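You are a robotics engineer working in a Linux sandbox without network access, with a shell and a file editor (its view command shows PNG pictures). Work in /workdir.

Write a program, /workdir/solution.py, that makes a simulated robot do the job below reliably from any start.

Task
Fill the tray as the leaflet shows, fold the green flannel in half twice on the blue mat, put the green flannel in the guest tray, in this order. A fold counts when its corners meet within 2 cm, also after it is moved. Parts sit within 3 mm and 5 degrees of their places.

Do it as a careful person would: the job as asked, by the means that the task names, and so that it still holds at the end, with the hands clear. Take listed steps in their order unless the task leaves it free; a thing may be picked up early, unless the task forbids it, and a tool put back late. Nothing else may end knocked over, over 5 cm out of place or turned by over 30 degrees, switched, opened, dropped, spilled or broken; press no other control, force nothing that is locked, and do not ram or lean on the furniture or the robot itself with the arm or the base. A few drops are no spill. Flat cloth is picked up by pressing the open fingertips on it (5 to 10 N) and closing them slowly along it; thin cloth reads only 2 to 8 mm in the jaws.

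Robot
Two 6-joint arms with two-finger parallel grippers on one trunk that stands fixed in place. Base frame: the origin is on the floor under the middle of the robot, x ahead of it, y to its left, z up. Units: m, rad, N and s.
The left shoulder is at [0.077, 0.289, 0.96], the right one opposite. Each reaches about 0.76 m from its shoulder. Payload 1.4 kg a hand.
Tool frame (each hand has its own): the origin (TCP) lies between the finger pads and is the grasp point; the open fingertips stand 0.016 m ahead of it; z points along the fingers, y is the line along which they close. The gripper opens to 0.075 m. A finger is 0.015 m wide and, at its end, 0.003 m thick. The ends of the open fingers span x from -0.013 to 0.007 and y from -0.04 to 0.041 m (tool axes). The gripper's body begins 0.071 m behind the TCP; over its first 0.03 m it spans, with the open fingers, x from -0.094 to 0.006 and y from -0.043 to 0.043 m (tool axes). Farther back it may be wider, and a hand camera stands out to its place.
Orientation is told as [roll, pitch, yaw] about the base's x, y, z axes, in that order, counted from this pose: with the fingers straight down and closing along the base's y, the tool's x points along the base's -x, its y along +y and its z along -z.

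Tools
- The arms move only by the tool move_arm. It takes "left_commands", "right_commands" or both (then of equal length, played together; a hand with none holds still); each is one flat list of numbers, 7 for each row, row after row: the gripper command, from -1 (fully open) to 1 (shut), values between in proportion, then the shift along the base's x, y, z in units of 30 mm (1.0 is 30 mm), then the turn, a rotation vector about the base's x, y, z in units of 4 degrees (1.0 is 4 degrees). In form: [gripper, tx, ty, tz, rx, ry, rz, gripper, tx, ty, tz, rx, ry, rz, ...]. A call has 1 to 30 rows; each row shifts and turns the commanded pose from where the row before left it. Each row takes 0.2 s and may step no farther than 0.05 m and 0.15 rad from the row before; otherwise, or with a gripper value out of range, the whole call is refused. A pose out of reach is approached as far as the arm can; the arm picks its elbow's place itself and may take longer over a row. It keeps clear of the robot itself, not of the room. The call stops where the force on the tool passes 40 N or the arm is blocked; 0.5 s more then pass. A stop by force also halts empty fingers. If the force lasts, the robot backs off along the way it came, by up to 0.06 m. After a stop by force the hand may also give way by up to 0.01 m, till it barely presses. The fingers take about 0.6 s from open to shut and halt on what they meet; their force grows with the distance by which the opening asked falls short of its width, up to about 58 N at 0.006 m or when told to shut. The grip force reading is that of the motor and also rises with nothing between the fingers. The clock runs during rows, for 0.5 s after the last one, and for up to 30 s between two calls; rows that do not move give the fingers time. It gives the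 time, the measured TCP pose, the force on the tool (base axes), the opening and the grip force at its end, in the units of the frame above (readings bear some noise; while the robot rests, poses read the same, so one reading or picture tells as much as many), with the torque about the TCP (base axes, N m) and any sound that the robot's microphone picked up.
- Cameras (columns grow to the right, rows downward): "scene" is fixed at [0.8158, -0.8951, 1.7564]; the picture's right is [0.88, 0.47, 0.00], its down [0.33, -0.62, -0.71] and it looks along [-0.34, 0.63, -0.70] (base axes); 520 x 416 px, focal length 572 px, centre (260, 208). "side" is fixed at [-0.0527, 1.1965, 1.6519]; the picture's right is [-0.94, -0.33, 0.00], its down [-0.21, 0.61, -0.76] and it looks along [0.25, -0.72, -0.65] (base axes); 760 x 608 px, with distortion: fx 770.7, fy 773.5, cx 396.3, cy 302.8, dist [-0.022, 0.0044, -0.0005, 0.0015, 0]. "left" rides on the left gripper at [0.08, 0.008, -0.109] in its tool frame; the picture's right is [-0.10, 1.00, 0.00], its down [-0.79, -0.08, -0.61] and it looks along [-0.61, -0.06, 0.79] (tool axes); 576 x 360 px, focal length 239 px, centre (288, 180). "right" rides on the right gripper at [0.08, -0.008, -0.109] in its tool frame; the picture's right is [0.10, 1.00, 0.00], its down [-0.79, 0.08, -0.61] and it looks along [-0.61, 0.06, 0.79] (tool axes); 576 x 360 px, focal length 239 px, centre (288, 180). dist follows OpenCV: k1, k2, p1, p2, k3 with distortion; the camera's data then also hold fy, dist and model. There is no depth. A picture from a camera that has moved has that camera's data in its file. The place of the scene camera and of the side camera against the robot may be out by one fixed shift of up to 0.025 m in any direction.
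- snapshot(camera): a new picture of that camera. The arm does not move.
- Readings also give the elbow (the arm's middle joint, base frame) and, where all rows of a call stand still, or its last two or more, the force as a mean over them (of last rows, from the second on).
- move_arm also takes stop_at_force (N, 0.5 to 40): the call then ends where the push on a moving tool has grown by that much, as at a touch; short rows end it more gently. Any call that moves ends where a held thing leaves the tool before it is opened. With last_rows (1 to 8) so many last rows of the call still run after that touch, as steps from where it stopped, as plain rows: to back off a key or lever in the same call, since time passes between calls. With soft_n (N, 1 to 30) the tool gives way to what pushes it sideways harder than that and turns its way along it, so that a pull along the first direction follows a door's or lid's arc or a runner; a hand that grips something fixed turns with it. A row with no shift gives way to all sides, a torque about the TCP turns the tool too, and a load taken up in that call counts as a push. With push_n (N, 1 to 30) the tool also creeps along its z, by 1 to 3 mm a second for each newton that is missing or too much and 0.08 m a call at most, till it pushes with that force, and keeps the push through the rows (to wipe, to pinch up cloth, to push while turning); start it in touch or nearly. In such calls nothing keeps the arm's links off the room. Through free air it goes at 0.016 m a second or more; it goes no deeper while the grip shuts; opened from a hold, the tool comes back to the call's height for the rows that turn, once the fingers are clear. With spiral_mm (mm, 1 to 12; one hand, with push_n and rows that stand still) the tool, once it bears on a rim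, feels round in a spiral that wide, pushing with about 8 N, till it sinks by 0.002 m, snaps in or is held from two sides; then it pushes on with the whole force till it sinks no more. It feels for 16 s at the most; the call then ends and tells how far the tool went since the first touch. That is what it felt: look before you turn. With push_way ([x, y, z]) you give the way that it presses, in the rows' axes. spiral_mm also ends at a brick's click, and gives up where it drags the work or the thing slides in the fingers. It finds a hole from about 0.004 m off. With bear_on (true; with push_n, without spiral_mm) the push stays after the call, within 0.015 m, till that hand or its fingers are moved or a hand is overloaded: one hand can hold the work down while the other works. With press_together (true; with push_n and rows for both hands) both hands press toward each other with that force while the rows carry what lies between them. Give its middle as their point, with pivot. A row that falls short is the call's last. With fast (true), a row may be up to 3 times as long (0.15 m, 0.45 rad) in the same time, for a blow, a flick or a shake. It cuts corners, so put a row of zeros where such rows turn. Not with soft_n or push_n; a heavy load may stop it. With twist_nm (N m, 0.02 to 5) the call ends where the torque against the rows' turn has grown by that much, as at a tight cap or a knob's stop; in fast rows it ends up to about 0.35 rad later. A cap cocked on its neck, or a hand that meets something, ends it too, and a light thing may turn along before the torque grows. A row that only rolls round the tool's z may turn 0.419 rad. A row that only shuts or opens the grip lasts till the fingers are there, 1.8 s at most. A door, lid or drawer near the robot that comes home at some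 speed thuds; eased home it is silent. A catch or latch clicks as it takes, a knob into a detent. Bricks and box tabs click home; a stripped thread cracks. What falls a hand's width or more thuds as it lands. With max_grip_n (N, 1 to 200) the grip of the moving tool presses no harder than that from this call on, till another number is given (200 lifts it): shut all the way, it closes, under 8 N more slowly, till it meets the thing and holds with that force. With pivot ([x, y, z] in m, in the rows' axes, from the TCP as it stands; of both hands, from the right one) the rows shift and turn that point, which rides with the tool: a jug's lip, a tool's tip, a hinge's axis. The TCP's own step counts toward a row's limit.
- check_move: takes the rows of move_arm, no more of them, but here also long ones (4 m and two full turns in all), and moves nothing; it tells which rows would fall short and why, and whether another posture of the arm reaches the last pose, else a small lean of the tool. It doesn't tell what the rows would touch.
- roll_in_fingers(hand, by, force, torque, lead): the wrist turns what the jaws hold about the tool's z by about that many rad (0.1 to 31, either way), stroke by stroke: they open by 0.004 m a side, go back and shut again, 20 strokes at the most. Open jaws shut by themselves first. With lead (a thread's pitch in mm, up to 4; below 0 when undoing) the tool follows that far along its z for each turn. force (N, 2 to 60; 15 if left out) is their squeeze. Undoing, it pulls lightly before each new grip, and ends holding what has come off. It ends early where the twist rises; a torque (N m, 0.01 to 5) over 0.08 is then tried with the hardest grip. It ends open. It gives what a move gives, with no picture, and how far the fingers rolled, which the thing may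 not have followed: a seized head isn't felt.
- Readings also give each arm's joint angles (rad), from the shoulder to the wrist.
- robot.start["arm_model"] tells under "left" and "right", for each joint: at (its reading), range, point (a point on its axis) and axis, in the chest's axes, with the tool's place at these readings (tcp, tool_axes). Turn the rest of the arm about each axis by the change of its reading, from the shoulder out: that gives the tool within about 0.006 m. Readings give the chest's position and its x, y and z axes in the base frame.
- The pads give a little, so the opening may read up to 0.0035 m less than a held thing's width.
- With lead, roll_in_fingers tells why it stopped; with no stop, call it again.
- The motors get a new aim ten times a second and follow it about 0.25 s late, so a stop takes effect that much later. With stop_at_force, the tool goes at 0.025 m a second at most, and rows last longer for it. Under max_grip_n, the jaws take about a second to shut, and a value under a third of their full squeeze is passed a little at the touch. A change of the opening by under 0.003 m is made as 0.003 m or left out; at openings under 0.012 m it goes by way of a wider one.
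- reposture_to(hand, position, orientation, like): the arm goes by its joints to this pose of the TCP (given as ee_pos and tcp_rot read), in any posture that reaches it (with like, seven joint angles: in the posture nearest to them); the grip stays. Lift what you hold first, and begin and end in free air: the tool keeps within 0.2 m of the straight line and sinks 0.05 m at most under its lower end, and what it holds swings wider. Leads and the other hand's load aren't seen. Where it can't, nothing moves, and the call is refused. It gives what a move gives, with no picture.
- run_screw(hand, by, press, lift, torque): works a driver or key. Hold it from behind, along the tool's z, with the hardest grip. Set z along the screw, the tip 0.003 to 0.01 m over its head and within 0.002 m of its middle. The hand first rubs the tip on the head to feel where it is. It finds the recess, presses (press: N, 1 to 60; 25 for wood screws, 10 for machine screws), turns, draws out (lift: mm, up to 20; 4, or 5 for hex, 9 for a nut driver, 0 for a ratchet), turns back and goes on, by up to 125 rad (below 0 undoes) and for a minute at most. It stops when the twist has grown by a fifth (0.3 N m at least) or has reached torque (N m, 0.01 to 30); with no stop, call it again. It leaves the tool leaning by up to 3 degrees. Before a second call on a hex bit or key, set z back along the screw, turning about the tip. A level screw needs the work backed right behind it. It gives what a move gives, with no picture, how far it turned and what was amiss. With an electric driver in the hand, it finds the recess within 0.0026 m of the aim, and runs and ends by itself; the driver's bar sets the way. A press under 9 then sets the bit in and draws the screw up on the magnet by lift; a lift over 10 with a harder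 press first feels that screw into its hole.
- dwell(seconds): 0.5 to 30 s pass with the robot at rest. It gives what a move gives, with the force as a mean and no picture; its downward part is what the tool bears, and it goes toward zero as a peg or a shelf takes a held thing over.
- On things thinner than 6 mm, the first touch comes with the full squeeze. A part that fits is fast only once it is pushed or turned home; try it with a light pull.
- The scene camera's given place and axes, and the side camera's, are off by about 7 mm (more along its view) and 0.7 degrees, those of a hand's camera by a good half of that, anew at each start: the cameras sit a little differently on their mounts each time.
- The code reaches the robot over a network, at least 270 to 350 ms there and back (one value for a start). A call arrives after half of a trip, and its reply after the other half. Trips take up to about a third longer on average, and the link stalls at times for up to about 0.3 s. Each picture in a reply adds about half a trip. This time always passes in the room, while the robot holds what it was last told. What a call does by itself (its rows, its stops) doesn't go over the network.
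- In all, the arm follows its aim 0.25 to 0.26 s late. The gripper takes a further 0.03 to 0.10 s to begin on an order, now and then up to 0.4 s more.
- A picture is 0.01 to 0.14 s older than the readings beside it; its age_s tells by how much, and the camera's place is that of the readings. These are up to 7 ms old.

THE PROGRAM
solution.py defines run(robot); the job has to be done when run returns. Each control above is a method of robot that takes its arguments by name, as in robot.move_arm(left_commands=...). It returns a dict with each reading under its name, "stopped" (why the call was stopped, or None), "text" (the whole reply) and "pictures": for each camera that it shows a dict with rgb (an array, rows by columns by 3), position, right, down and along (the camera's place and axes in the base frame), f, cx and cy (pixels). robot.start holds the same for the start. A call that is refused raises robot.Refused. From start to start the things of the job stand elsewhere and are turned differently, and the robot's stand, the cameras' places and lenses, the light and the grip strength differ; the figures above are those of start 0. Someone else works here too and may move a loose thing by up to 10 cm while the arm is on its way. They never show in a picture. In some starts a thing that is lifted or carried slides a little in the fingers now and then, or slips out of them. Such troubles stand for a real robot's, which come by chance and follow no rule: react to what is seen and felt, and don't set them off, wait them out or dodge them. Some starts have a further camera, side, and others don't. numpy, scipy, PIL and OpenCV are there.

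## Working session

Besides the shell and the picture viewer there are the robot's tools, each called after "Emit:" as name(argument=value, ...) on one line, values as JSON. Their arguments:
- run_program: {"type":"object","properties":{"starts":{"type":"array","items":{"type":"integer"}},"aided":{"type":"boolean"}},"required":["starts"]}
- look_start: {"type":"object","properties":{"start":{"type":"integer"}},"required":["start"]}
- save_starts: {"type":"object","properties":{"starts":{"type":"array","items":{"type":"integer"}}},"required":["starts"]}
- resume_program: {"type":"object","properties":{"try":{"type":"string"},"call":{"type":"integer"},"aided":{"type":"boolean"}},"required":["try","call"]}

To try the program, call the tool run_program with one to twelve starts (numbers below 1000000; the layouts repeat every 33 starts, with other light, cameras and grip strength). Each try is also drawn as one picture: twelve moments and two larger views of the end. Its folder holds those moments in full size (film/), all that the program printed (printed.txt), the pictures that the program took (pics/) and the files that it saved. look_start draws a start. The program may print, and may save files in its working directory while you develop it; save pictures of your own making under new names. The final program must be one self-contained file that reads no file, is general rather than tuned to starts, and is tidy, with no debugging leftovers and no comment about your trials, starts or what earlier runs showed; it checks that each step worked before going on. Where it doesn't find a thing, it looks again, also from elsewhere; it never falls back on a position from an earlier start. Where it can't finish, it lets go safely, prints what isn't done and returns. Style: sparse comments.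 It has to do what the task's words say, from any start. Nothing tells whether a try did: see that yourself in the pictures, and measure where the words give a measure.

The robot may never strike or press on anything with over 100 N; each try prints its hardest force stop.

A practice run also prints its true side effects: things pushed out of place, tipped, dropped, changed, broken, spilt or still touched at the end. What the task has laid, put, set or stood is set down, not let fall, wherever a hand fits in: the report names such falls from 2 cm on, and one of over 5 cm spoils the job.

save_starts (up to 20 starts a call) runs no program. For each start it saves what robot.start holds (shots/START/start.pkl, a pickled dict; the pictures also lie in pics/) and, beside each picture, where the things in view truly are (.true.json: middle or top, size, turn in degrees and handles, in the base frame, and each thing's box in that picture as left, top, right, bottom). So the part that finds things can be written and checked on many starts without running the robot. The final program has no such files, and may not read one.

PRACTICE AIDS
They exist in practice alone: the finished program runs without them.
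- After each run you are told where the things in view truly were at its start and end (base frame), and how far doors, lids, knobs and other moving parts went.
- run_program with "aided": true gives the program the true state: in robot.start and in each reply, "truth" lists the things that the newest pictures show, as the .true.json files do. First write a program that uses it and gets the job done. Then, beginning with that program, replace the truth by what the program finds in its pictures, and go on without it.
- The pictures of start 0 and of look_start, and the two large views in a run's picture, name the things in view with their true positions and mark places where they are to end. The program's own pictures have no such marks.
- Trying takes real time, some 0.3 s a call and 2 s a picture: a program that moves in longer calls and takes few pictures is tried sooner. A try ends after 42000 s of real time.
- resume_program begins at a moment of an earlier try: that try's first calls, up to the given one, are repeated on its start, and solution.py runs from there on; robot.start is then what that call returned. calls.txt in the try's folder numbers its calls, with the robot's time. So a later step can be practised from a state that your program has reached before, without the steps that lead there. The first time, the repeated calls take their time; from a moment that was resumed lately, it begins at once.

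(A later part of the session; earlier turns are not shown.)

```bash
cd /workdir && cat src/fill.py
```

```text
# ---------------------------------------------------------------- filling the tray

ABOVE_PARTS = TABLE + 0.085
# Where to look for parts: the hand, the place relative to the tray, the hand's spin.
LOOKOUTS = (('right', (-0.14, -0.19), 0), ('right', (-0.15, -0.33), 0), ('right', (-0.02, -0.23), 0), ('right', (0.06, -0.2), 1),
            ('right', (0.06, -0.25), -1), ('right', (0.21, -0.2), 0))
ELSEWHERE = (('right', (-0.16, -0.27), 1), ('right', (-0.16, -0.27), -1), ('right', (0.02, -0.34), 0), ('right', (0.2, -0.32), 0),
             ('right', (0.1, -0.12), 0), ('right', (-0.08, -0.05), 0), ('left', (-0.1, -0.05), 0), ('left', (0.08, -0.05), 0),
             ('left', (0.2, 0.06), 0), ('left', (-0.05, 0.18), 0))


class Filler:
    def __init__(self, rig):
        self.rig = rig
        self.tray = Fixtures(rig.world)
        self.parts = kit(self.tray)

    # ---- finding

    def screens(self, part):
        return [self.tray] + [thing for thing in self.rig.things if thing is not part]

    def set_down(self, part, pose):
        on_tray = floor_at(pose[0][:2], self.rig.world.tray) > TABLE
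        part.put(pose, self.tray if on_tray else None)
        if part not in self.rig.things:
            self.rig.things.append(part)

    def accept(self, part, fit):
        self.set_down(part, fit.pose)
        part.yaw_doubt = np.hypot(np.sqrt(fit.spread[5, 5]), 0.005)

    def forget(self, part):
        part.base, part.seated = None, False
        self.rig.things = [thing for thing in self.rig.things if thing is not part]

    def refit(self, part, views, shift=0.003, least=FOUND):
        """Follow a resting part over a short way; None if it is out of sight."""
        fit = Fit(part.shape, part.pose, views, resting_doubt(part.shape, part.pose, shift, part.yaw_doubt), self.screens(part))
        note('refit', self, part, fit)
        if fit.merit > least:
            self.accept(part, fit)
        return bool(fit.merit > least) if fit.seen > 0.4 or fit.merit > least else None

    def examine(self, target, first=None, count=2):
        """Close views of a place from several sides."""
        rig, views = self.rig, []
        for arm in sorted(rig.arms.values(), key=lambda arm: (arm is not first, norm(target - arm_base(arm.hand)))):
            for side in (1, -1):
                for swerve, distance in itertools.product((0.8, 0.55, 0.3, 0.1), (0.19, 0.23, 0.28, 0.34)):
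                    with contextlib.suppress(Trouble):
                        views.append(rig.inspect(arm, target, distance, (0.1, 0.85), (side * swerve,)))
                        break
            rig.park(arm)
            if len(views) >= count:
                break
        return views

    def find_tray(self):
        """Look anew where the tray stands, in case it has been pushed."""
        rig, world = self.rig, self.rig.world
        arm, before = rig.arms['right'], world.tray.copy()
        world.tray_may_move(0.005)
        view = rig.inspect(arm, carry(self.tray.pose, at((0.02, 0), 0.02)), 0.34)
        note('tray', self, self.parts[0], str(view.tray_met), world.tray - before)
        if (view.tray_met or 0) < 0.3:
            world.tray_may_move(0.004, scan_table(view, False, before[:2], (0.12, 0.12))[0])
            if (rig.look(arm).tray_met or 0) < 0.3:
                world.tray_may_move(0.004, before)

    def survey(self, lookouts=LOOKOUTS):
        """Find the parts that are not yet in their places."""
        rig, views = self.rig, []
        for hand, places in itertools.groupby(lookouts, key=lambda lookout: lookout[0]):
            for _, offset, spin in places:
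                with contextlib.suppress(Trouble):
                    views.append(rig.inspect(rig.arms[hand], carry(self.tray.pose, at(offset, 0.02)), 0.31, spin=spin))
            rig.park(rig.arms[hand])
        loose = sorted((part for part in self.parts if not part.seated), key=lambda part: part.shape in (POT, TUBE, LID))
        for part in loose:
            if part in rig.things and self.refit(part, views) is False:
                self.forget(part)
        for search in (self.glance_for, self.search_for):
            for part in loose:
                if part not in rig.things:
                    search(part, views, self.free_spots(0.12 if lookouts is LOOKOUTS else 0.27))

    def free_spots(self, leftmost):
        rig = self.rig
        xy = rig.world.tray[:2] + np.mgrid[-0.27:0.33:0.003, -0.42:leftmost:0.003].reshape(2, -1).T
        spots = np.c_[xy, floor_at(xy, rig.world.tray)]
        rooms = [thing.distance(spots + 0.005 * UP) - 0.005 for thing in rig.things] + [leaflet_distance(spots, rig.world.tray) + 0.02]
        return spots[np.min(rooms, 0) > 0]

    def glance_for(self, part, views, spots):
        fit = first_sure(standing_fits(part.shape, views, spots, self.screens(part)))
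        note('found', self, part, fit)
        if fit.merit > SURE:
            self.accept(part, fit)

    def search_for(self, part, views, spots):
        """Look for a part in any attitude, and take a closer look at what seems to be it."""
        shape, screens = part.shape, self.screens(part)
        seats = [shifted(part.seat, rise * UP) for rise in (0, 0.007)] if part.host is self.tray or part.host.seated else []
        for closer in range(3):
            by_seat = (Fit(shape, seat, views, free_doubt(shape, seat, 0.005, 0.2), screens, (9, 7, 5, 4, 3, 3)) for seat in seats)
            fit = first_sure(itertools.chain(standing_fits(shape, views, spots, screens), by_seat, fallen_fits(shape, views, spots, screens)))
            if fit.merit < SURE:
                others = (shifted(fit.pose, rise * UP) for rise in (0, -0.012, 0.012))
                fit = first_sure(itertools.chain([fit], (Fit(shape, p, views, free_doubt(shape, p, 0.008, 0.2), screens, (9, 7, 5, 4, 3, 3)) for p in others)))
            note('searched', self, part, fit)
            if closer and fit.merit > FOUND:
                return self.accept(part, fit)
            if closer == 2 or fit.merit < 0.08:
                return None
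            views = views + self.examine(carry(fit.pose, shape.middle))

    # ---- moving

    def steer(self, arm, offset, goal, gain=0.8):
        """Move the aim by what a frame on the tool misses of its goal, never far from the hand; gives what it misses then."""
        miss = gap(goal, compose(arm.pose, offset))
        step = np.where(np.abs(miss) > [0.004, 0.004, 0.004, 0.03, 0.03, 0.03], 1.0, gain) * miss
        aim = compose(nudged(compose(arm.aimed(), offset), step), invert(offset))
        lead = aim[0] - arm.pose[0]
        aim = shifted(aim, np.clip(lead, [-0.014, -0.014, -0.022], [0.014, 0.014, 0.03]) - lead)
        if not self.rig.line(arm, aim, pace=0.012, rest=1):
            raise Trouble(f'the {arm.hand} hand was stopped')
        return gap(goal, compose(arm.pose, offset))

    def aloft(self, arm, tool, least, opening=None):
        """The lowest pose over this one from which the hand can travel."""
        best = (-1.0, None)
        for rise in np.arange(least, least + 0.16, 0.015):
            pose = arm.leaning(shifted(tool, rise * UP), most=0.3, margin=0.02)
            if pose:
                room = self.rig.clearance(arm, [arm.joints_for(pose)], opening)
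                best = max(best, (room, pose), key=lambda pair: pair[0])
                if room > 0.018:
                    break
        if best[1] is None:
            raise Trouble(f'the {arm.hand} arm has no room to rise')
        return best[1]

    def rise(self, arm, least=0.02):
        tool = arm.pose
        self.rig.line(arm, shifted(tool, least * UP), self.aloft(arm, tool, least + 0.01), pace=0.018)

    def close_in(self, part, move):
        """Bring the open fingers down around the part, watching it all the way."""
        rig, arm = self.rig, move.arm
        twin, offset = compose(invert(part.pose), move.start), invert(move.hold)
        closing = move.start[1] @ move.hold[1][:, 1]
        upward = unit(UP - closing * closing[2])

        def goal(rise):
            return shifted(compose(part.pose, twin), rise * upward)

        rig.travel(arm, self.aloft(arm, compose(move.start, move.hold), 0.05, move.grip.wide), move.grip.wide)
        view = rig.look(arm)
        moved = [other for other in self.parts if other in rig.things and not other.seated and self.refit(other, [view], 0.002, FOLLOWED) is False]
        if moved and part.alarms < 2:
            part.alarms += 1
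            raise Trouble(f'the {moved[0].name} has been moved')
        over = part.top - carry(move.start, move.grip.point)[2] + 0.02
        rig.line(arm, compose(goal(over + 0.012), move.hold), pace=0.02)
        for rises in ((over,), (over / 2, 0.006)):
            for rise in rises:
                self.steer(arm, offset, goal(rise))
            if not self.refit(part, [rig.look(arm)], 0.0011, FOLLOWED):
                raise Trouble(f'the {part.name} has been moved')
        for _ in range(7):
            miss = self.steer(arm, offset, goal(0))
            note('close in', self, part, miss)
            if norm(miss[:2]) < 0.0013 and abs(miss[2]) < 0.0012:
                break
        if norm(miss[:3]) > 0.005:
            raise Trouble(f'the fingers do not get around the {part.name}')
        return compose(part.pose, twin)

    def take(self, part, move):
        rig, arm, shape = self.rig, move.arm, part.shape
        move.start = start = self.close_in(part, move)
        rig.jaws(arm, 0, max_grip_n=part.squeeze)
        rig.send({arm.hand: [arm.aim] * 2})
        note('shut', self, part, arm.opening - move.grip.width)
        if not max(move.grip.width - 0.007, 0.0003) < arm.opening < move.grip.width + 0.004:
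            raise Trouble(f'the {part.name} is not in the fingers')
        view = rig.look(arm)
        pad, closing = carry(start, move.grip.point), arm.pose[1][:, 1]
        spin = rz(gap(arm.pose, compose(start, move.hold))[5] * (has_fallen(start) or not shape.is_round))
        guess = pad + closing * (closing @ (arm.pose[0] - pad)) + spin @ (start[0] - pad), spin @ start[1]
        fit = Fit(shape, guess, [view], resting_doubt(shape, guess, 0.0006, 0.015), self.screens(part), (4, 3, 2, 2))
        note('gripped', self, part, fit)
        part.put(fit.pose if fit.merit > FOLLOWED else guess, arm)
        rig.lowest = TABLE
        self.note_load(part, arm)
        self.rise(arm, 0.02 + part.sunk * (norm(start[0] - part.seat[0]) < 0.02 if part.host is self.tray else 0))
        self.watch_hold(part, move)

    def note_load(self, part, arm):
        outline = carry(part.local, np.vstack([part.shape.points[::5], part.shape.points[::5] * [1, 1, 0.5]]))
        arm.load = np.c_[outline, np.zeros(len(outline))]

    def holds(self, move):
        return move.arm.grip > 0.99 and move.arm.opening > min(move.grip.width / 10, 0.002)

    def watch_hold(self, part, move):
        """See how the part sits in the fingers: as before, swivelled, or slid."""
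        arm, shape = move.arm, part.shape
        if not self.holds(move):
            raise Trouble(f'the {part.name} has slipped out of the fingers')
        view, screens = self.rig.look(arm), self.screens(part)
        if view.tray_met is not None and view.tray_met < 0.15:
            self.rig.world.tray_may_move(0.012)
            view = self.rig.look(arm)
        pad, closing = carry(arm.pose, PAD * UP), arm.pose[1][:, 1]
        level, sag = unit(cross(closing, UP)), 0.04 if move.grip.width < 0.006 else 0.008

        def fitted(guess, slide, pivot, rock):
            twists = [np.r_[way, 0, 0, 0] for way in (slide * UP, 0.4 * slide * level, 0.0003 * closing)]
            twists += [np.r_[cross(way, guess[0] - pad), way] for way in (pivot * closing, rock * level, 0.006 * UP)]
            return Fit(shape, guess, [view], np.transpose(twists) @ twists, screens, (9, 6, 4, 3, 2, 2)[3 * (pivot < 0.01):])

        fits = [fitted(part.pose, *doubts) for doubts in ((0.0003, 0.006, 0.006), (0.0004, 0.06, sag), (0.005, 0.08, sag))]
        if max(fit.met for fit in fits) < 0.35:
            swung = [(pad + turn(a * closing) @ (part.pose[0] - pad), turn(a * closing) @ part.pose[1]) for a in np.arange(-0.6, 0.61, 0.05)]
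            slides = np.array([a * level - b * UP for a in np.arange(-0.008, 0.0081, 0.001) for b in np.arange(0, 0.03, 0.001)])
            fits.append(fitted(best_of(shape, [view], swung, slides, screens)[0], 0.002, 0.03, sag))
        fit = fits[np.argmax([fit.met - handicap for fit, handicap in zip(fits, (0, 0.1, 0.2, 0.3))])]
        note('held', self, part, fit, fits)
        if fit.merit > FOLLOWED:
            part.put(fit.pose, arm)
            self.note_load(part, arm)

    def lower(self, part, move):
        """Bring the held part down into its place; true if it got there. Fingers stay above the rim of a pot or dish."""
        rig, arm = self.rig, move.arm
        twin, sunk = compose(invert(part.seat), move.goal) if move.seats else None, part.sunk * move.seats

        def goal(rise, aside=0):
            return shifted(compose(part.seat, twin) if move.seats else move.goal, rise * UP + aside)

        def to(rise, aside=0):
            return self.steer(arm, part.local, goal(rise, aside))

        def settle(rises, aside=0):
            for rise in rises:
                miss = to(rise, aside)
                note('over', self, part, rise, miss)
                if rise <= rises[-1] + 0.001 and norm(miss[:2]) < 0.0006 and abs(miss[2]) < 0.003:
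                    break

        rig.travel(arm, self.aloft(arm, compose(goal(0), invert(part.local)), sunk + 0.035), pace=0.025)
        self.watch_hold(part, move)
        closing = arm.pose[1][:, 1]
        for along, across_ in ((0, 0), (1, 0), (-1, 0), (0, 1), (0, -1)):
            aside = 0.002 * (along * cross(closing, UP) + across_ * closing)
            rig.line(arm, compose(goal(sunk + 0.028), invert(part.local)), pace=0.018)
            for rise in (0.02, 0.013):
                to(sunk + rise)
            self.watch_hold(part, move)
            fingers = moved_balls(compose(goal(0), invert(part.local)), hand_balls(arm.hand, JAW))
            short = max(0.0, goal(sunk)[0][2] - fingers[:, 2].min() + 0.001) * (move.seats and part.host is not self.tray)
            settle(sunk + np.array([0.008, 0.005, 0.003, 0.002, 0.002, 0.002]), aside)
            for rise in np.r_[np.arange(sunk - 0.003, short + 0.002, -0.006), [short] * 4]:
                miss = to(rise, aside)
                lag = (arm.pose[0] - arm.aimed()[0])[2]
                note('in', self, part, rise, miss, lag)
                if lag > 0.017 or rise == short and miss[2] > -0.0007:
                    break
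            if short and lag < 0.017:
                settle([short] * 6)
            if rise - miss[2] < max(short + 0.003, sunk - 0.005) or not move.seats:
                return True
            rig.line(arm, shifted(arm.pose, (sunk + 0.015) * UP), pace=0.018)
        return False

    def release(self, part, move):
        rig, arm = self.rig, move.arm
        note('letting go', self, part, gap(part.pose, move.goal))
        lag = (arm.pose[0] - arm.aimed()[0])[2]
        if lag > 0.01:
            rig.line(arm, shifted(arm.aimed(), (lag - 0.007) * UP))
        rig.jaws(arm, arm.opening + move.grip.play + 0.001, 3)
        rig.send({arm.hand: [arm.aim] * 2})
        arm.load = np.zeros((0, 4))
        self.set_down(part, move.rest)
        part.yaw_doubt += 0.03
        rig.world.tray_may_move(0.0007)
        rig.lowest = ABOVE_PARTS
        self.rise(arm, max(part.top - arm.pose[0][2] + 0.025, 0.02))

    def check(self, part, views):
        """See whether the part sits in its place."""
        shape, screens = part.shape, self.screens(part)
        seat = min(part.copies(part.seat), key=lambda pose: norm(gap(pose, part.pose)))
        free = Fit(shape, seat, views, free_doubt(shape, seat, 0.004, 0.12), screens, (9, 6, 4, 3, 2, 2))
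        upright = nudged(seat, gap(free.pose, seat) * [1, 1, 0, 0, 0, 1])
        home = max((Fit(shape, pose, views, resting_doubt(shape, pose, 0.002, 0.2), screens) for pose in (seat, upright)), key=lambda fit: fit.met)
        fit = free if free.met > home.met + 0.1 else home
        off = gap(fit.pose, seat)
        note('check', self, part, fit, off, [home, free])
        if fit.merit < FOLLOWED:
            self.forget(part)
            return
        self.accept(part, fit)
        leeway = (3 if shape is CANDLE else 1) * (1 + 0.15 * max(part.placings - 1, 0))
        errors = norm(off[:2]) / (0.002 if shape is SOAP else 0.003), off[2] / 0.0028, tilt_of(fit.pose) / 0.06, off[5] / 0.05 * (not shape.is_round)
        part.seated = np.abs(errors).max() < leeway
        if part.seated:
            self.set_down(part, between(seat, nudged(seat, gap(home.pose, seat) * [1, 1, 0, 0, 0, 1]), 0.5))

    def put_back(self, part, move):
        """After a mishap: set down what is still held, and get the hand out of the way."""
        rig, arm = self.rig, move.arm
        if part.base is arm and self.holds(move):
            move.goal, move.rest, move.seats = move.start, move.start, False
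            with contextlib.suppress(Trouble):
                self.lower(part, move)
                self.release(part, move)
        if part.base is arm and self.holds(move):
            below = carry(part.pose, part.shape.points)
            drop = (below[:, 2] - floor_at(below[:, :2], rig.world.tray)).min()
            rig.line(arm, shifted(arm.pose, -drop * UP), pace=0.01, stop_at_force=12)
        if arm.grip > 0.99:
            rig.jaws(arm, min(arm.opening + 0.014, JAW), 3)
        if part.base is arm:
            self.forget(part)
        arm.load, rig.lowest = np.zeros((0, 4)), ABOVE_PARTS
        self.rise(arm)
        rig.park(arm)

    def shift(self, part, move):
        """Carry out one lift; true if it went as planned."""
        try:
            self.take(part, move)
            if not self.lower(part, move):
                raise Trouble(f'the {part.name} does not go in')
            self.release(part, move)
        except Trouble as trouble:
            note('trouble', self, part, trouble)
            self.put_back(part, move)
            self.find_tray()
            self.survey()
            return False
        part.placings += move.seats
        if not move.seats:
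            self.rig.park(move.arm)
        return True

    def seat(self, part):
        """Get one part into its place, whatever has become of it on the way."""
        rig, wary, arm = self.rig, True, None
        for _ in range(14):
            for lookouts in (LOOKOUTS, ELSEWHERE, LOOKOUTS + ELSEWHERE):
                if part not in rig.things:
                    self.survey(lookouts)
            if part not in rig.things:
                return
            middle, count = carry(part.pose, part.shape.middle), 3 if part.shape is TUBE else 2
            if norm(part.pose[0] - part.seat[0]) < 0.012:
                self.check(part, self.examine(middle, arm, count))
            elif not part.shape.is_round:
                part.yaw_doubt = 0.1
                if self.refit(part, self.examine(middle, None, count)) is False:
                    self.forget(part)
            if part.seated:
                return
            if part not in rig.things:
                continue
            fallen = has_fallen(part.pose)
            move = Planner(rig, part).first_move(wary)
            note('plan', self, part, move)
            if move is None:
                if not self.make_room(part):
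                    return
            elif self.shift(part, move):
                wary, arm = fallen or move.seats, move.arm
            else:
                wary = True

    def make_room(self, part):
        """Take the nearest loose neighbour to the bay."""
        loose = [thing for thing in self.rig.things if thing is not part and not thing.seated and thing.base is None]
        for other in sorted(loose, key=lambda thing: norm(thing.pose[0] - part.pose[0]))[:3]:
            move = Planner(self.rig, other).to_stop(other.pose)
            if move and norm(other.pose[0] - part.pose[0]) < 0.15:
                self.shift(other, move)
                return True
        return False

    def review(self):
        """Look once more at all that has been seated and is not covered."""
        views = [view for y in (0.04, -0.04) for view in self.examine(carry(self.tray.pose, at((0.11, y), 0.05)))]
        for part in self.parts:
            if part.shape is not CANDLE and part.seated:
                fit = Fit(part.shape, part.pose, views, resting_doubt(part.shape, part.pose, 0.002, 0.05), self.screens(part))
                note('review', self, part, fit, gap(fit.pose, part.seat))
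                if fit.seen > 0.4 and (fit.merit < FOLLOWED or norm(gap(fit.pose, part.pose)[:2]) > 0.003):
                    part.seated = False

    def fill(self):
        """Seat the parts in the leaflet's order; of its first four, those behind the tray go first."""
        self.rig.lowest, self.rig.heap = ABOVE_PARTS, 0.05
        self.survey()
        behind = [part for part in self.parts[:4] if part in self.rig.things and carry(invert(self.tray.pose), part.pose[0])[1] > -0.14]
        for round_ in range(2):
            if round_:
                self.review()
            for part in behind + [part for part in self.parts if part not in behind]:
                if not part.seated:
                    note('next', self, part)
                    self.seat(part)
                if not part.seated and (part not in self.rig.things or norm(part.pose[0] - part.seat[0]) > 0.012):
                    raise Trouble(f'the {part.name} could not be put in its place')
```

```bash
cd /workdir && cat src/plan.py; sed -n 1,130p src/parts.py
```

```text
# ---------------------------------------------------------------- choosing grips

PAD = 0.008
IN_BAY = [(-0.037, 0), (-0.012, 0.04), (-0.012, -0.04), (-0.087, 0)]
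BESIDE_TRAY = [(x, y) for x in (-0.08, 0.0, 0.08) for y in (-0.19, -0.28)]


class Grip:
    """A way to hold a part: the pads' point on it (mm), the hand's heading, the width, and how far to open to let go."""

    def __init__(self, point, heading, width, play=10, cost=0.0, seats=True, pad=PAD, spare=18):
        self.point, self.heading, self.width, self.play = np.array(point) / 1000, heading, width / 1000, play / 1000
        self.cost, self.seats, self.pad = cost, seats, pad
        self.wide = min(self.width + spare / 1000, JAW)

    def hold(self, lean):
        """The tool's pose in the part's frame."""
        R = tool_rot(self.heading, lean)
        return self.point - self.pad * R[:, 2], R


class Part(Thing):
    """A thing with its place on its host: the point in the host's frame, and how deep it is sunk there."""

    def __init__(self, name, shape, grips, squeeze, host, place, sunk):
        super().__init__(name, shape)
        self.grips, self.squeeze, self.host, self.place, self.sunk = grips, squeeze, host, np.array(place), sunk
        self.seated, self.placings, self.alarms, self.yaw_doubt = False, 0, 0, 0.1

    @property
    def seat(self):
        return compose(self.host.pose, (self.place, rz(np.pi / 2 * isinstance(self.host, Fixtures))))

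    @property
    def top(self):
        return carry(self.pose, self.shape.points)[:, 2].max()

    def copies(self, pose):
        """The poses that look the same; a lying tube may also roll a little in the grip."""
        count = 24 if self.shape.is_round else 2
        rolls = (0.0, -0.15, 0.15) if self.shape is TUBE and has_fallen(pose) else (0.0,)
        return [(pose[0], pose[1] @ rz(2 * np.pi * k / count + roll)) for k in range(count) for roll in rolls]


def kit(tray):
    """The parts in the leaflet's order."""
    square = np.pi / 2
    by_body = [Grip((0, 0, 49), 0, 29.8), Grip((0, 0, 76), 0, 20.6, cost=0.3), Grip((0, 0, 45), 0, 29.8, cost=0.4, seats=False, pad=0.011, spare=9)]
    parts = [Part(f'{colour} bottle', bottle(colour), by_body, 25, tray, at(hole, HOLE_FLOOR), TRAY_HIGH - HOLE_FLOOR)
             for colour, (hole, _) in zip(('green', 'orange', 'pink'), HOLES)]
    grips = [Grip((0, 0, 56), square, 24.5), Grip((0, 0, 52), 0, 16), Grip((0, 0, 70), square, 26, cost=0.3), Grip((0, 0, 61), 0, 13, cost=0.3),
             Grip((0, 0, 15), square, 23.4, cost=0.1, seats=False), Grip((0, 0, 48), square, 24.5, cost=0.2, seats=False, pad=0.0135, spare=10)]
    tube = Part('toothpaste', TUBE, grips, 20, tray, at(HOLES[3][0], TUBE_FLOOR), TRAY_HIGH - TUBE_FLOOR)
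    pot = Part('pot', POT, [Grip((0, 0, 34), 0, 48)], 25, tray, at(POT_SEAT, POT_FLOOR), TRAY_HIGH - POT_FLOOR)
    grips = [Grip((0, 0, 16), 0, 54, 7, seats=False), Grip((37.5, 0, 19.6), square, 3, 11, 0.2), Grip((-37.5, 0, 19.6), square, 3, 11, 0.2),
             Grip((0, 25.5, 19.6), 0, 3, 11, 0.2), Grip((0, -25.5, 19.6), 0, 3, 11, 0.2)]
    dish = Part('dish', DISH, grips, 40, tray, at(DISH_SEAT, DISH_FLOOR), TRAY_HIGH - DISH_FLOOR)
    candle = Part('candle', CANDLE, [Grip((0, 0, 27), 0, 37.6)], 15, pot, (0, 0, 0.005), 0.04)
    grips = [Grip((0, 0, 18), square, 58, 8), Grip((0, 0, 18), 0, 36, 8, 0.1), Grip((0, 0, 24), square, 58, 8, 0.4), Grip((0, 0, 24), 0, 36, 8, 0.4)]
    soap = Part('soap', SOAP, grips, 15, dish, (0, 0, 0.0045), 0.013)
    lid = Part('lid', LID, [Grip((0, 0, 24), 0, 15.2)], 20, pot, (0, 0, 0.0389), 0.0059)
    return parts + [tube, pot, dish, candle, soap, lid]


def has_fallen(pose):
    return bool(tilt_of(pose) > 0.55)


def tipped(shape, pose, spin):
    """The pose, tipped by a rotation vector over its lowest edge."""
    offsets = shape.points @ pose[1].T
    edge = offsets[(offsets @ turn(spin)[2]).argmin()]
    return pose[0] + edge - turn(spin) @ edge, turn(spin) @ pose[1]


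class Move:
    """One lift: which arm holds the part how, the copies of its pose at both ends, and how well that suits."""

    def __init__(self, arm, grip, lean, start, goal, merit, seats):
        self.arm, self.grip, self.lean, self.hold = arm, grip, lean, grip.hold(lean)
        self.start, self.goal, self.merit, self.seats = start, goal, merit, seats
        self.rest = goal


class Planner:
    def __init__(self, rig, part):
        self.rig, self.part = rig, part
        leans = range(-22, 24) if has_fallen(part.pose) else range(-6, 12)
        self.ways = list(itertools.product(rig.arms.values(), part.grips, np.array(leans) / 10))
        self.margin = -0.001 if has_fallen(part.pose) else 0.002
        self.known = {}

    def ease(self, arm, tool, opening, taking):
        """From 0 to 1: how freely the hand can come straight down to this pose."""
        rig, part = self.rig, self.part
        if slack(ik(arm.hand, tool)) < -0.15:
            return 0.0
        qs = [arm.joints_for(shifted(tool, z * UP)) for z in (0, 0.007, 0.03, 0.06)]
        loose = min(min(map(slack, qs[:3])) - 0.04, slack(qs[3]) - 0.01) / 0.1
        if loose <= 0 or rig.clearance(arm, qs[:1], opening, TABLE, (part, part.host), False) < self.margin:
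            return 0.0
        if taking and rig.clearance(arm, qs[:1], opening, TABLE, (part,), False) < 0:
            return 0.0
        room = (rig.clearance(arm, qs[1:], opening, TABLE, (part, part.host), False) - self.margin) / 0.009
        return max(0.0, min(loose, room, 1.0))

    def choices(self, way, pose):
        """The pose's copies with the most that each could be worth, the best first."""
        key = way, pose[0].tobytes(), pose[1].tobytes()
            arm, grip, lean = way
            hold, choices = grip.hold(lean), [(0.0, None)]
            for copy_ in self.part.copies(pose):
                p, R = compose(copy_, hold)
                twist, slant = abs(wrap(bearing(R[:, 1]) - np.pi / 2 - facing(arm.hand, p))), np.arctan2(-R[2, 0], -R[2, 2])
                if twist < 2.2 and abs(R[2, 1]) < 0.45 and -1.2 < slant < 1.4:
                    choices.append(((1 - 0.1 * twist - abs(R[2, 1])) * (1 - grip.cost - 0.3 * abs(slant - 0.3)), copy_))
            self.known[key] = sorted(choices, key=lambda choice: -choice[0])

    def best_copy(self, way, pose, taking):
        key = way, pose[0].tobytes(), pose[1].tobytes(), taking
            arm, grip, lean = way
            best = 0.0, None
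            for most, copy_ in self.choices(way, pose):
                if most > best[0]:
                    ease = self.ease(arm, compose(copy_, grip.hold(lean)), grip.wide if taking else grip.width + grip.play, taking)
                    best = max(best, (most * ease, copy_), key=lambda pair: pair[0])
            self.known[key] = best

    def move(self, start, goal, seats, least=0.0):
        """The best single lift between two poses, if it is better than that. A squat part may be left to tip upright."""
        best = None
        may_tip = has_fallen(start) and not has_fallen(goal) and self.part.shape.height < 0.05
        for way in sorted(self.ways, key=lambda way: -self.choices(way, start)[0][0]):
            arm, grip, lean = way
            for spared in np.sign(lean) * np.array([0.0, 0.2, 0.4] if may_tip else [0.0]):
                eased = arm, grip, lean - spared
                if seats and not grip.seats or self.choices(way, start)[0][0] <= least or self.choices(eased, goal)[0][0] <= least:
                    continue
                ease, first = self.best_copy(way, start, True)
                other, last = self.best_copy(eased, goal, False) if ease > least else (0.0, None)
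                if min(ease, other) * (1 - abs(spared)) > least:
                    least = min(ease, other) * (1 - abs(spared))
                    best = Move(*way, first, last, least, seats)
                    best.goal = tipped(self.part.shape, last, spared * compose(last, best.hold)[1][:, 1])
        return best

    def stops(self, attitude):
        """Poses in the tray's bay, for a fallen part also beside the tray, where it can be set down to be taken anew."""
        shape, tray = self.part.shape, self.rig.world.tray
        yaws = np.arange(12) * np.pi / 6 if attitude[2, 2] < 1 else np.arange(1 if shape.is_round else 8) * np.pi / 8
        for offset, yaw in itertools.product(IN_BAY + BESIDE_TRAY * has_fallen(self.part.pose), yaws):
            xy = carry(flat_pose(tray), at(offset, 0))[:2]
            stop = resting(shape, at(xy, floor_at(xy, tray)), rz(yaw) @ attitude)
            outline = carry(stop, shape.points[::3])
            if all(thing.distance(outline).min() > 0.02 for thing in self.rig.things if thing is not self.part):
                yield stop

    def to_stop(self, start, least=0.0):
        best = None
        for stop in self.stops(np.eye(3)):
            best = self.move(start, stop, False, best.merit + 0.02 if best else least) or best
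        return best

    def onward(self, start, least=0.0):
        """The lift to the seat; for a fallen part, the one that stands it up."""
        return self.to_stop(start, least) if has_fallen(start) else self.move(start, self.part.seat, True, least)

    def first_move(self, wary=True):
        """That lift, or else one to a stop from where it goes better."""
        start = self.part.pose
        best = self.onward(start)
        if best and (best.merit > (0.15 if has_fallen(start) else 0.35) or not wary):
            return best
        least = 1.6 * best.merit if best else 0.0
        for stop in self.stops(start[1] if has_fallen(start) else np.eye(3)):
            there = self.move(start, stop, False, least)
            onward = there and self.onward(stop, least)
            if onward:
                best, least = there, min(there.merit, onward.merit) + 0.02
        return best


# ---------------------------------------------------------------- seeing the parts

SURE, FOUND, FOLLOWED = 0.5, 0.38, 0.16

# Two ends of a stretch of log(green/red), log(green/blue), and its width.
COLOURS = {'green': (0.26, 0.45, 0.38, 0.48, 0.16), 'orange': (-0.45, 0.5, -0.57, 1.0, 0.07), 'pink': (-0.52, 0.03, -0.35, -0.06, 0.1),
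           'white': (-0.03, 0.07, -0.11, 0.13, 0.055), 'teal': (0.12, -0.02, 0.42, -0.07, 0.055), 'lilac': (-0.19, -0.25, -0.16, -0.2, 0.08),
           'red': (-1.0, 0.35, -0.75, 0.1, 0.2), 'bamboo': (-0.23, 0.4, -0.38, 0.8, 0.05), 'blue': (0.1, -0.13, 0.4, -0.3, 0.09)}


def likeness(hues, colour):
    *ends, width = COLOURS[colour]
    a, b = np.float32(ends).reshape(2, 2)
    share = np.clip((hues - a) @ (b - a) / ((b - a) @ (b - a)), 0, 1)
    return np.clip(2 - norm(hues - a - share[..., None] * (b - a)) / width * 1.3, 0, 1)


def likeness_in_shade(hues, colour, labelled=False):
    """The same for a part that may lie in the hand's warm shadow, or wear a white label."""
    both = np.stack([hues, hues - np.float32([-0.08, 0.11])])
    return np.maximum(likeness(both, colour), labelled * 0.7 * likeness(both, 'white')).max(0)


def ring(z, a, b=None, r=None):
    """A circle, an ellipse, or with r an oblong with round corners; given in mm."""
    angles = (np.arange(40) + 0.5) * np.pi / 20
    way, half = np.c_[np.cos(angles), np.sin(angles)], np.array([a, a if b is None else b])
    return np.c_[way * half if r is None else np.sign(way) * (half - r) + r * way, np.full(40, z)] / 1000


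class Piece:
    """A convex piece of a part, spanned by rings."""

    def __init__(self, colour, *rings):
        self.colour = colour
        self.points = np.vstack([ring(*r) for r in rings])
        self.planes = np.unique(ConvexHull(self.points).equations.round(5), axis=0)
        low, high = self.points.min(0), self.points.max(0)
        self.middle, self.half = (low + high) / 2, (high - low) / 2
        self.rounding = rings[1][3] / 1000 if len(rings[1]) > 3 else self.half[:2].min()
        shares = np.random.default_rng(0).uniform(0, 1, (24, 2))
        sides = ring(*rings[0])[::5].repeat(3, 0), ring(*rings[-1])[::5].repeat(3, 0)
        self.core = (sides[0] + (0.15 + 0.7 * shares[:, :1]) * (sides[1] - sides[0])) * np.c_[0.8 * np.sqrt(shares[:, [1, 1]]), np.ones(24)]

    def crossed(self, points, eye, margin=0.0005):
        room, rate = points @ self.planes[:, :3].T + self.planes[:, 3] + margin, (eye - points) @ self.planes[:, :3].T
        share = -room / np.where(rate == 0, 1e-12, rate)
        return np.where(rate < 0, share, 0).max(1) < np.where(rate >= 0, share, 1).min(1)

    def distance(self, points):
        d = np.abs(points - self.middle) - self.half
        flat = d[..., :2] + self.rounding
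        d = np.stack([norm(np.maximum(flat, 0)) + np.minimum(flat.max(-1), 0) - self.rounding, d[..., 2]], -1)
        return norm(np.maximum(d, 0)) + np.minimum(d.max(-1), 0)


class Shape:
    def __init__(self, pieces, rims=(), mouth=None, is_round=True, labelled=False):
        self.pieces, self.is_round, self.labelled = pieces, is_round, labelled
        self.rims = [ring(*r) for r in rims] + ([ring(*mouth)] if mouth else [])
        self.mouth = mouth and Piece(None, (mouth[0] - 0.1, *mouth[1:]), (mouth[0] + 2, *mouth[1:]))
        self.points = np.vstack([piece.points for piece in pieces])
        self.height, self.radius = self.points[:, 2].max(), norm(self.points[:, :2]).max()
        self.middle = self.height / 2 * UP

    def hides(self, points, eye):
        hidden = np.any([piece.crossed(points, eye) for piece in self.pieces], 0)
        return hidden & ~self.mouth.crossed(points, eye, 0.0) if self.mouth else hidden

    def contour(self, view, camera):
        """Points on its outlines and rims, their outward picture normals, and the piece of each (-1 on a rim)."""
        rows = []
        for k, points in list(enumerate(piece.points for piece in self.pieces)) + [(-1, rim) for rim in self.rims]:
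            uv = view.project(points, camera)
            order = cv2.convexHull(uv.astype(np.float32), returnPoints=False)[:, 0]
            loop = np.c_[points, uv][np.r_[order, order[0]]]
            sides = np.diff(loop, axis=0)
            ends = np.cumsum(norm(sides[:, 3:]))
            marks = np.linspace(0, ends[-1], int(np.clip(ends[-1] / 2.5, 8, 120)), endpoint=False)
            i = np.searchsorted(ends, marks, 'right')
            spots = loop[i + 1] - sides[i] * ((ends[i] - marks) / norm(sides[i, 3:]))[:, None]
            normals = unit(np.roll(spots[:, 3:], -1, 0) - np.roll(spots[:, 3:], 1, 0))[:, ::-1] * [1, -1]
            keep = (normals * unit(sides[i, 3:])[:, ::-1] * [1, -1]).sum(1) > 0.9
            if k < 0:
                keep &= np.any([piece.crossed(spots[:, :3], 2 * spots[:, :3] - camera[0], 0.0012) for piece in self.pieces], 0)
            rows.append(np.c_[spots[:, :3], normals, np.full(len(i), k)][keep])
        rows = np.vstack(rows)
        rows = rows[~np.any([piece.crossed(rows[:, :3], camera[0]) for piece in self.pieces], 0)]
        return rows[:, :3], rows[:, 3:5], rows[:, 5].astype(int)


def bottle(colour):
    return Shape([Piece(colour, (0, 13.5), (1.5, 14.9), (59.5, 14.9), (63.3, 13.7), (66.4, 10.3)),
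                  Piece(colour, (66.4, 10.3), (81.3, 10.3), (81.9, 9.7))], labelled=True)


TUBE = Shape([Piece('blue', (0, 11.4), (20, 11.9)), Piece('white', (20, 11.6), (28, 11.8, 11.5), (44, 12.3, 8.6), (63, 13.1, 4.7), (83, 0.1)),
              Piece('white', (21, 1), (63, 13.1, 4.7), (84, 14.1, 0.4))], is_round=False)
DISH = Shape([Piece('teal', (0, 37.2, 25.2, 6), (10, 39, 27, 8), (16.6, 39, 27, 8), (17.5, 38.2, 26.2, 7.2))],
             mouth=(17.2, 35.8, 23.8, 4.5), is_round=False)
SOAP = Shape([Piece('lilac', (0, 24.2, 13.2, 1), (4.8, 29, 18, 6.5), (1.4, 27.6, 16.6, 5), (20.4, 27.6, 16.6, 5), (17, 29, 18, 6.5),
                    (21.8, 24.2, 13.2, 1))], is_round=False)
POT = Shape([Piece('white', (0, 24), (44.5, 24.1), (44.8, 23.8))], [(44.5, 24.1)], mouth=(44.6, 21.2))
CANDLE = Shape([Piece('red', (0, 17.4), (26.2, 18.9))], [(26.2, 18.9)])
CANDLE.pieces[0].core[::2, 2] = CANDLE.height  # in the pot only its top shows
LID = Shape([Piece('bamboo', (0, 20), (5.9, 20)), Piece('bamboo', (5.9, 24), (11.6, 24)),
             Piece('bamboo', (11.6, 7.6), (25.8, 7.6), (26.8, 6.6))], [(11.6, 24)])


class Fixtures:
    """The tray, as what parts rest on, and it and the robot's base plate as they block the view."""

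    def __init__(self, world):
        self.world = world

    @property
    def pose(self):
        return flat_pose(self.world.tray)

    def hides(self, points, eye):
        def at_height(z):
            return points + np.clip((z - points[:, 2:]) / np.maximum(eye[2] - points[:, 2:], 1e-3), 0, 1) * (eye - points)

        by_plate = np.any([box_distance(at_height(z), *PLATE) < 0.006 for z in (0.845, 0.895)], 0)
        return by_plate | (tray_distance(at_height(TABLE + TRAY_HIGH - 0.001), self.world.tray) < -0.0005)


class Thing:
```

```bash
cd /workdir && ls runs | tail -30; ls runs/031_start31; cat tools/fl.sh; cat runs/031_start31/say.txt | grep -v "refit\|close in\|over \| in " | cut -c1-200 | head -90
```

```text
028_start5
029_start1
029_start13
029_start2
029_start20
029_start24
029_start27
029_start3
029_start31
029_start38
029_start4
029_start7
029_start9
030_start1
030_start20
030_start24
030_start27
030_start3
030_start31
030_start38
030_start5
031_start1
031_start13
031_start16
031_start3
031_start31
031_start5
031_start7
031_start9
032_start31
calls.txt
film
film.png
pics
printed.txt
rig_139.pkl
rig_160.pkl
rig_182.pkl
rig_223.pkl
rig_268.pkl
rig_305.pkl
rig_329.pkl
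rig_356.pkl
rig_398.pkl
rig_41.pkl
rig_422.pkl
rig_489.pkl
say.txt
solution.py
views.pkl
#!/bin/bash
# fl.sh RUN_startN [regex]: the main lines of a fill log
grep -h "plan\|check\|trouble\|STOP\|searched\|left out\|Error\|Trouble\|cpu\|line [0-9]" /workdir/runs/$1/say.txt | grep "${2:-.}" | sed -E -e 's/^\[([0-9]+) [^]]*\]/\1/' -e 's/ \[([0-9.]+) \([^)]*\); ([0-9.]+) \([^)]*\)\]$/ [\1 \2]/' | cut -c1-160
[28 52s] world [0.4566 0.0955 0.0039] [0.4794 0.5211 0.0045] [0.455 0.1   0.74 ]
[41 77s] found green bottle m0.80 c0.84 s4.2 err(0,-1,-0)
[41 77s] found orange bottle m0.78 c0.94 s4.2 err(-0,-0,0)
[41 77s] found pink bottle m0.81 c0.97 s3.5 err(1,-0,0)
[41 77s] found dish m0.69 c0.90 s3.6 err(-1,0,-0)-1
[41 77s] found candle m0.80 c0.99 s5.1 err(0,-1,-1)
[41 77s] found soap m0.92 c0.99 s4.7 err(0,-1,0)0
[41 77s] found toothpaste m0.72 c0.99 s2.8 err(1,0,0)3
[41 77s] found pot m0.83 c0.99 s4.0 err(-0,-1,1)
[41 77s] found lid m0.71 c0.91 s3.0 err(-0,-1,1)
[41 77s] next toothpaste
[51 113s] plan toothpaste left grip3 lean1.0 merit0.44 stop
[63 134s] shut toothpaste -2.5
[64 134s] gripped toothpaste m0.43 c0.99 s0.7 err(0,1,1)2 tilt1/0
[66 136s] held toothpaste m0.49 c0.98 s0.8 err(1,1,2)2 tilt1/1 [0.49 (-0.1,0.1,-0.1|-0.0,0.0,-0.0); 0.50 (-0.7,-0.1,-0.0|-0.2,0.6,0.0); 0.49 (-0.3,-0.0,-0.2|-0.2,0.6,0.0)]
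[68 141s] held toothpaste m0.43 c0.97 s0.8 err(1,1,1)2 tilt1/1 [0.43 (-0.0,0.3,-0.0|0.1,0.0,-0.0); 0.43 (-0.3,0.4,0.0|0.2,0.2,-0.0); 0.45 (0.2,0.4,-0.2|0.2,0.6,-0.0)]
[72 146s] held toothpaste m0.46 c0.98 s0.8 err(1,1,1)2 tilt1/0 [0.46 (-0.0,0.1,-0.0|-0.0,0.0,-0.0); 0.47 (-0.4,0.1,-0.0|-0.0,0.3,-0.0); 0.47 (-0.1,0.1,-0.2|-0.0,0.8,-0.0)]
[82 161s] letting go toothpaste (1.8,-0.0,0.7|-0.0,-0.4,0.2)
[96 199s] plan toothpaste right grip0 lean0.8 merit0.79 seat
[108 220s] shut toothpaste -2.1
[109 220s] gripped toothpaste m0.44 c0.94 s0.6 err(1,0,0)-1
[111 222s] held toothpaste m0.45 c0.97 s0.6 err(1,1,0)-1 tilt1/1 [0.45 (-0.0,0.0,0.0|0.0,0.0,0.0); 0.45 (-0.0,0.1,-0.0|0.1,0.0,-0.0); 0.53 (-0.1,0.7,-0.5|-0.4,0.1,0.0)]
[113 228s] held toothpaste m0.52 c0.96 s0.6 err(0,-2,1)-0 [0.52 (0.0,-0.0,-0.1|0.0,-0.0,-0.0); 0.52 (0.1,-0.0,-0.1|0.0,-0.1,-0.0); 0.53 (0.2,0.0,-0.3|0.0,0.3,-0.0)]
[117 233s] held toothpaste m0.47 c0.81 s0.6 err(1,-1,1)-0 tilt1/0 [0.47 (-0.0,-0.1,-0.1|0.0,0.0,0.0); 0.48 (-0.3,-0.1,-0.0|-0.0,0.3,0.0); 0.49 (-0.2,-0.1,-0.2|-0.0,0.7,0.0)]
[126 247s] letting go toothpaste (0.7,-0.8,0.5|0.2,-0.2,-0.1)
[139 281s] check toothpaste m0.56 c0.99 s3.1 err(0,-2,0)1 at(139,-76,12) (0.1,-0.3,0.4|0.0,0.0,0.6) [0.56 (-0.1,-0.6,0.4|0.0,0.0,0.5); 0.59 (-0.6,-0.3,1.3|-2.0,0.5,-0.6)]
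[139 281s] next green bottle
[139 281s] plan green bottle right grip0 lean0.4 merit0.96 stop
[152 302s] shut green bottle -0.9
[153 302s] gripped green bottle m0.60 c0.80 s0.7 err(0,-0,1)
[155 304s] held green bottle m0.69 c0.81 s0.7 err(-0,1,-0) tilt1/1 [0.69 (-0.1,0.2,0.0|0.1,0.1,-0.0); 0.69 (-0.3,0.2,0.1|0.1,0.3,-0.0); 0.69 (-0.1,0.2,-0.2|0.0,0.5,-0.0)]
[160 315s] trouble DROPPED green bottle 1.0 ('(-54,69,23)', 90)
[161 318s] trouble green bottle the green bottle has slipped out of the fingers
[177 351s] found green bottle m0.13 c0.39 s1.0 err(-26,-34,26) tilt90/0
[177 351s] searched green bottle m0.69 c0.89 s1.3 err(1,0,1) tilt90/91
[182 370s] searched green bottle m0.67 c0.89 s3.3 err(1,1,0) tilt90/90
[182 370s] plan green bottle None
[182 370s] next orange bottle
[182 370s] plan orange bottle left grip0 lean0.7 merit0.87 seat
[194 399s] shut orange bottle -0.9
[195 399s] gripped orange bottle m0.56 c0.87 s0.8 err(-1,1,0)
[197 401s] held orange bottle m0.59 c0.90 s0.8 err(-0,1,0) tilt2/1 [0.59 (0.2,0.1,-0.0|0.1,-0.1,0.0); 0.59 (0.4,-0.1,-0.0|-0.2,-0.4,0.0); 0.69 (0.6,-0.5,-0.8|1.1,1.1,0.0)]
[199 406s] held orange bottle m0.58 c0.86 s0.8 err(-1,-0,1) tilt1/1 [0.58 (0.0,-0.1,-0.1|-0.1,-0.0,0.0); 0.59 (0.3,-0.2,-0.1|-0.3,-0.4,0.0); 0.71 (0.7,-0.4,-0.9|0.2,1.6,-0.0)]
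[203 411s] held orange bottle m0.63 c0.92 s0.8 err(-0,0,1) [0.63 (-0.0,-0.0,-0.1|-0.1,0.0,0.0); 0.64 (-0.0,-0.1,-0.1|-0.2,0.0,0.0); 0.75 (0.1,-0.1,-0.8|0.3,1.8,0.0)]
[215 429s] letting go orange bottle (1.3,-0.6,1.1|-0.1,-0.1,0.0)
[223 446s] check orange bottle m0.83 c0.88 s1.4 err(-0,-0,0) at(140,26,8) (0.8,-0.4,0.2|0.0,0.0,-0.0) [0.83 (0.9,-0.6,0.2|0.0,0.0,-0.0); 0.85 (0.9,0.3,0.2|0.9,0.0,-0.0)]
[223 446s] next pink bottle
[223 446s] plan pink bottle right grip0 lean1.1 merit0.69 seat
[240 474s] shut pink bottle -0.9
[241 474s] gripped pink bottle m0.66 c0.66 s0.8 err(0,0,1)
[243 476s] held pink bottle m0.70 c0.78 s0.8 err(-0,1,1) tilt1/1 [0.70 (-0.1,0.1,0.1|0.1,0.1,-0.0); 0.73 (-1.2,-1.2,0.2|-1.3,1.3,0.0); 0.75 (-0.7,-0.5,0.7|-1.7,1.9,0.0)]
[245 482s] held pink bottle m0.76 c0.82 s0.8 err(-0,-1,1) tilt1/1 [0.76 (0.0,0.1,0.1|0.1,0.0,-0.0); 0.76 (0.3,0.2,0.1|0.1,-0.3,-0.0); 0.80 (0.3,0.2,-0.0|0.2,0.5,-0.0)]
[249 487s] held pink bottle m0.72 c0.90 s0.8 err(0,-0,1) [0.72 (0.0,0.0,-0.0|0.1,-0.0,-0.0); 0.72 (0.3,0.1,-0.0|0.1,-0.3,-0.0); 0.76 (0.1,0.1,0.2|0.0,1.4,-0.0)]
[260 503s] letting go pink bottle (1.1,0.5,0.5|0.3,-0.3,0.0)
[268 523s] check pink bottle m0.80 c0.93 s1.3 err(1,0,1) at(139,-25,8) (0.9,1.0,0.6|-0.0,0.0,0.0) [0.80 (1.2,0.8,0.6|-0.0,0.0,0.0); 0.81 (2.0,0.2,0.9|-0.7,-1.1,0.0)]
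[268 523s] next pot
[268 523s] plan pot left grip0 lean0.5 merit0.94 seat
[279 542s] shut pot -1.4
[280 542s] gripped pot m0.54 c0.94 s0.7 err(0,2,-1)
[282 544s] held pot m0.55 c0.96 s0.7 err(1,2,0) tilt1/1 [0.55 (0.0,0.1,0.0|0.1,0.0,-0.0); 0.57 (-0.3,0.5,0.0|0.8,0.6,-0.0); 0.64 (0.9,-0.8,0.9|-1.0,-1.1,-0.0)]
[284 547s] held pot m0.56 c0.96 s0.7 err(-1,0,1) tilt1/1 [0.56 (0.1,0.0,0.1|-0.0,-0.1,-0.0); 0.58 (-0.6,0.4,-0.0|0.8,1.1,-0.0); 0.71 (1.1,-0.6,0.1|-0.1,-0.3,-0.0)]
[288 552s] held pot m0.63 c0.96 s0.7 err(-0,-0,1) tilt1/1 [0.63 (0.0,0.0,0.3|0.0,0.0,-0.0); 0.64 (0.0,0.0,0.3|0.1,0.0,-0.0); 0.72 (1.0,-0.6,0.1|-0.1,-0.2,-0.0)]
[297 566s] letting go pot (0.6,-0.0,0.3|-0.2,-0.1,-0.2)
[305 583s] check pot m0.85 c0.98 s1.6 err(0,-0,-0) at(82,-56,15) (1.1,-0.5,-0.4|0.0,-0.0,-0.0) [0.85 (1.0,-0.3,-0.4|0.0,-0.0,-0.0); 0.86 (1.6,-0.4,-0.4|-0.1,-0.8,-0.0)]
[305 583s] next dish
[310 597s] plan dish left grip2 lean0.2 merit0.67 seat
[321 616s] shut dish 0.4
[322 616s] gripped dish m0.51 c0.92 s0.8 err(-1,2,-0)0 tilt2/0
[324 618s] held dish m0.45 c0.91 s0.8 err(-2,0,1)0 tilt2/1 [0.45 (0.2,0.1,-0.4|-0.1,-0.3,-0.2); 0.51 (0.3,0.0,-0.7|-0.0,-1.0,-0.0); 0.51 (0.4,0.2,-0.5|-0.0,-1.1,0.0)]
[329 628s] trouble DROPPED dish 1.0 ('(81,50,29)', 0)
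[330 630s] trouble dish the dish has slipped out of the fingers
[346 663s] found dish m0.46 c0.96 s2.7 err(-4,-13,7)-4
[346 663s] searched dish m0.75 c0.98 s1.7 err(-1,-4,1)1 tilt0/2
[351 682s] searched dish m0.74 c0.99 s3.5 err(0,-0,-1)0 tilt0/2
[356 698s] check dish m0.84 c0.97 s1.7 err(-0,-0,0)-0 at(81,50,20) (-0.4,1.7,-0.1|-0.0,-0.0,-0.2) [0.84 (-0.9,-0.2,1.2|-1.1,1.9,-0.3); 0.85 (-0.7,-0.2,1.1|-1.3,0.9,-0.4)]
[356 698s] next candle
[356 698s] plan candle right grip0 lean0.6 merit0.90 seat
[373 725s] shut candle -0.9
[374 725s] gripped candle m0.69 c0.77 s0.8 err(0,-2,-0)
[376 727s] held candle m0.58 c0.73 s0.8 err(0,-2,1) tilt1/1 [0.58 (-0.0,0.0,0.0|0.0,0.0,-0.0); 0.63 (-0.4,-0.1,0.1|-0.2,0.7,0.0); 0.64 (-0.6,-0.1,0.3|-0.2,0.7,0.0)]
[378 731s] held candle m0.73 c0.78 s0.8 err(0,-0,1) [0.73 (0.0,0.0,-0.0|0.0,-0.0,-0.0); 0.76 (0.3,0.2,-0.1|0.3,-0.6,-0.0); 0.76 (0.5,0.3,-0.3|0.4,-0.7,-0.0)]
[382 736s] held candle m0.63 c0.74 s0.8 err(0,-1,-0) [0.63 (0.0,0.0,-0.0|0.0,-0.0,-0.0); 0.65 (0.2,0.1,-0.1|0.2,-0.4,-0.0); 0.69 (-0.4,-0.2,0.1|0.3,-0.5,-0.0)]
[390 749s] letting go candle (0.0,-0.0,22.2|0.1,-0.1,0.1)
[398 766s] check candle m0.93 c0.83 s0.5 err(0,0,0) at(81,-55,20) (-0.3,1.7,0.7|0.0,-0.0,-0.0) [0.93 (-0.3,1.7,0.7|0.0,-0.0,-0.0); 0.96 (-0.4,1.7,0.8|1.2,-0.6,-0.0)]
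[398 766s] next soap
[403 780s] plan soap left grip1 lean0.7 merit0.62 seat
[414 800s] shut soap -0.3
[415 800s] gripped soap m0.49 c0.96 s0.6 err(-0,-0,-1)-0
[417 802s] held soap m0.51 c0.96 s0.7 err(0,-0,-1)-0 tilt1/0 [0.51 (0.0,0.1,0.0|0.0,0.0,-0.0); 0.60 (-0.0,0.1,0.2|0.4,0.5,-0.0); 0.69 (-0.2,0.1,1.0|1.4,1.9,-0.0)]
[422 814s] trouble DROPPED soap 1.0 ('(79,51,36)', 0)
```

```bash
cd /workdir && printf 'def run(robot):\n    return\n' > solution.py; sed -n 55,135p runs/031_start31/calls.txt | cut -c1-150; cat runs/031_start31/printed.txt | head
```

```text
55 122.9 s move_arm
56 123.2 s snapshot
57 125.2 s move_arm
58 126.9 s move_arm
59 127.2 s snapshot
60 129.1 s move_arm
61 130.5 s move_arm
62 132.7 s move_arm
63 133.9 s move_arm
64 134.2 s snapshot
65 136.2 s move_arm
66 136.4 s snapshot
67 140.6 s move_arm
68 140.9 s snapshot
69 142.5 s move_arm
70 143.9 s move_arm
71 145.6 s move_arm
72 145.9 s snapshot
73 147.7 s move_arm
74 149.1 s move_arm
75 150.5 s move_arm
76 151.9 s move_arm
77 153.4 s move_arm
78 154.8 s move_arm
79 156.3 s move_arm
80 157.7 s move_arm
81 159.1 s move_arm
82 160.6 s move_arm
83 162.0 s move_arm
84 163.2 s move_arm
85 165.5 s move_arm
86 169.8 s move_arm
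87 173.9 s move_arm
88 174.2 s snapshot
89 178.1 s move_arm
90 178.5 s snapshot
91 183.2 s move_arm
92 188.6 s move_arm
93 188.9 s snapshot
94 193.2 s move_arm
95 193.5 s snapshot
96 198.8 s move_arm
97 204.4 s move_arm
98 204.7 s snapshot
99 206.2 s move_arm
100 208.0 s move_arm
101 208.3 s snapshot
102 210.6 s move_arm
103 212.4 s move_arm
104 212.7 s snapshot
105 214.4 s move_arm
106 215.8 s move_arm
107 218.3 s move_arm
108 219.5 s move_arm
109 219.8 s snapshot
110 221.7 s move_arm
111 221.9 s snapshot
112 227.8 s move_arm
113 228.1 s snapshot
114 229.7 s move_arm
115 231.4 s move_arm
116 232.8 s move_arm
117 233.1 s snapshot
118 234.8 s move_arm
119 236.2 s move_arm
120 237.6 s move_arm
121 239.0 s move_arm
122 240.4 s move_arm
123 241.8 s move_arm
124 243.4 s move_arm
125 245.0 s move_arm
126 246.7 s move_arm
127 248.3 s move_arm
128 249.5 s move_arm
129 251.6 s move_arm
130 255.4 s move_arm
131 255.8 s snapshot
132 260.2 s move_arm
133 260.5 s snapshot
134 265.8 s move_arm
135 270.9 s move_arm
```

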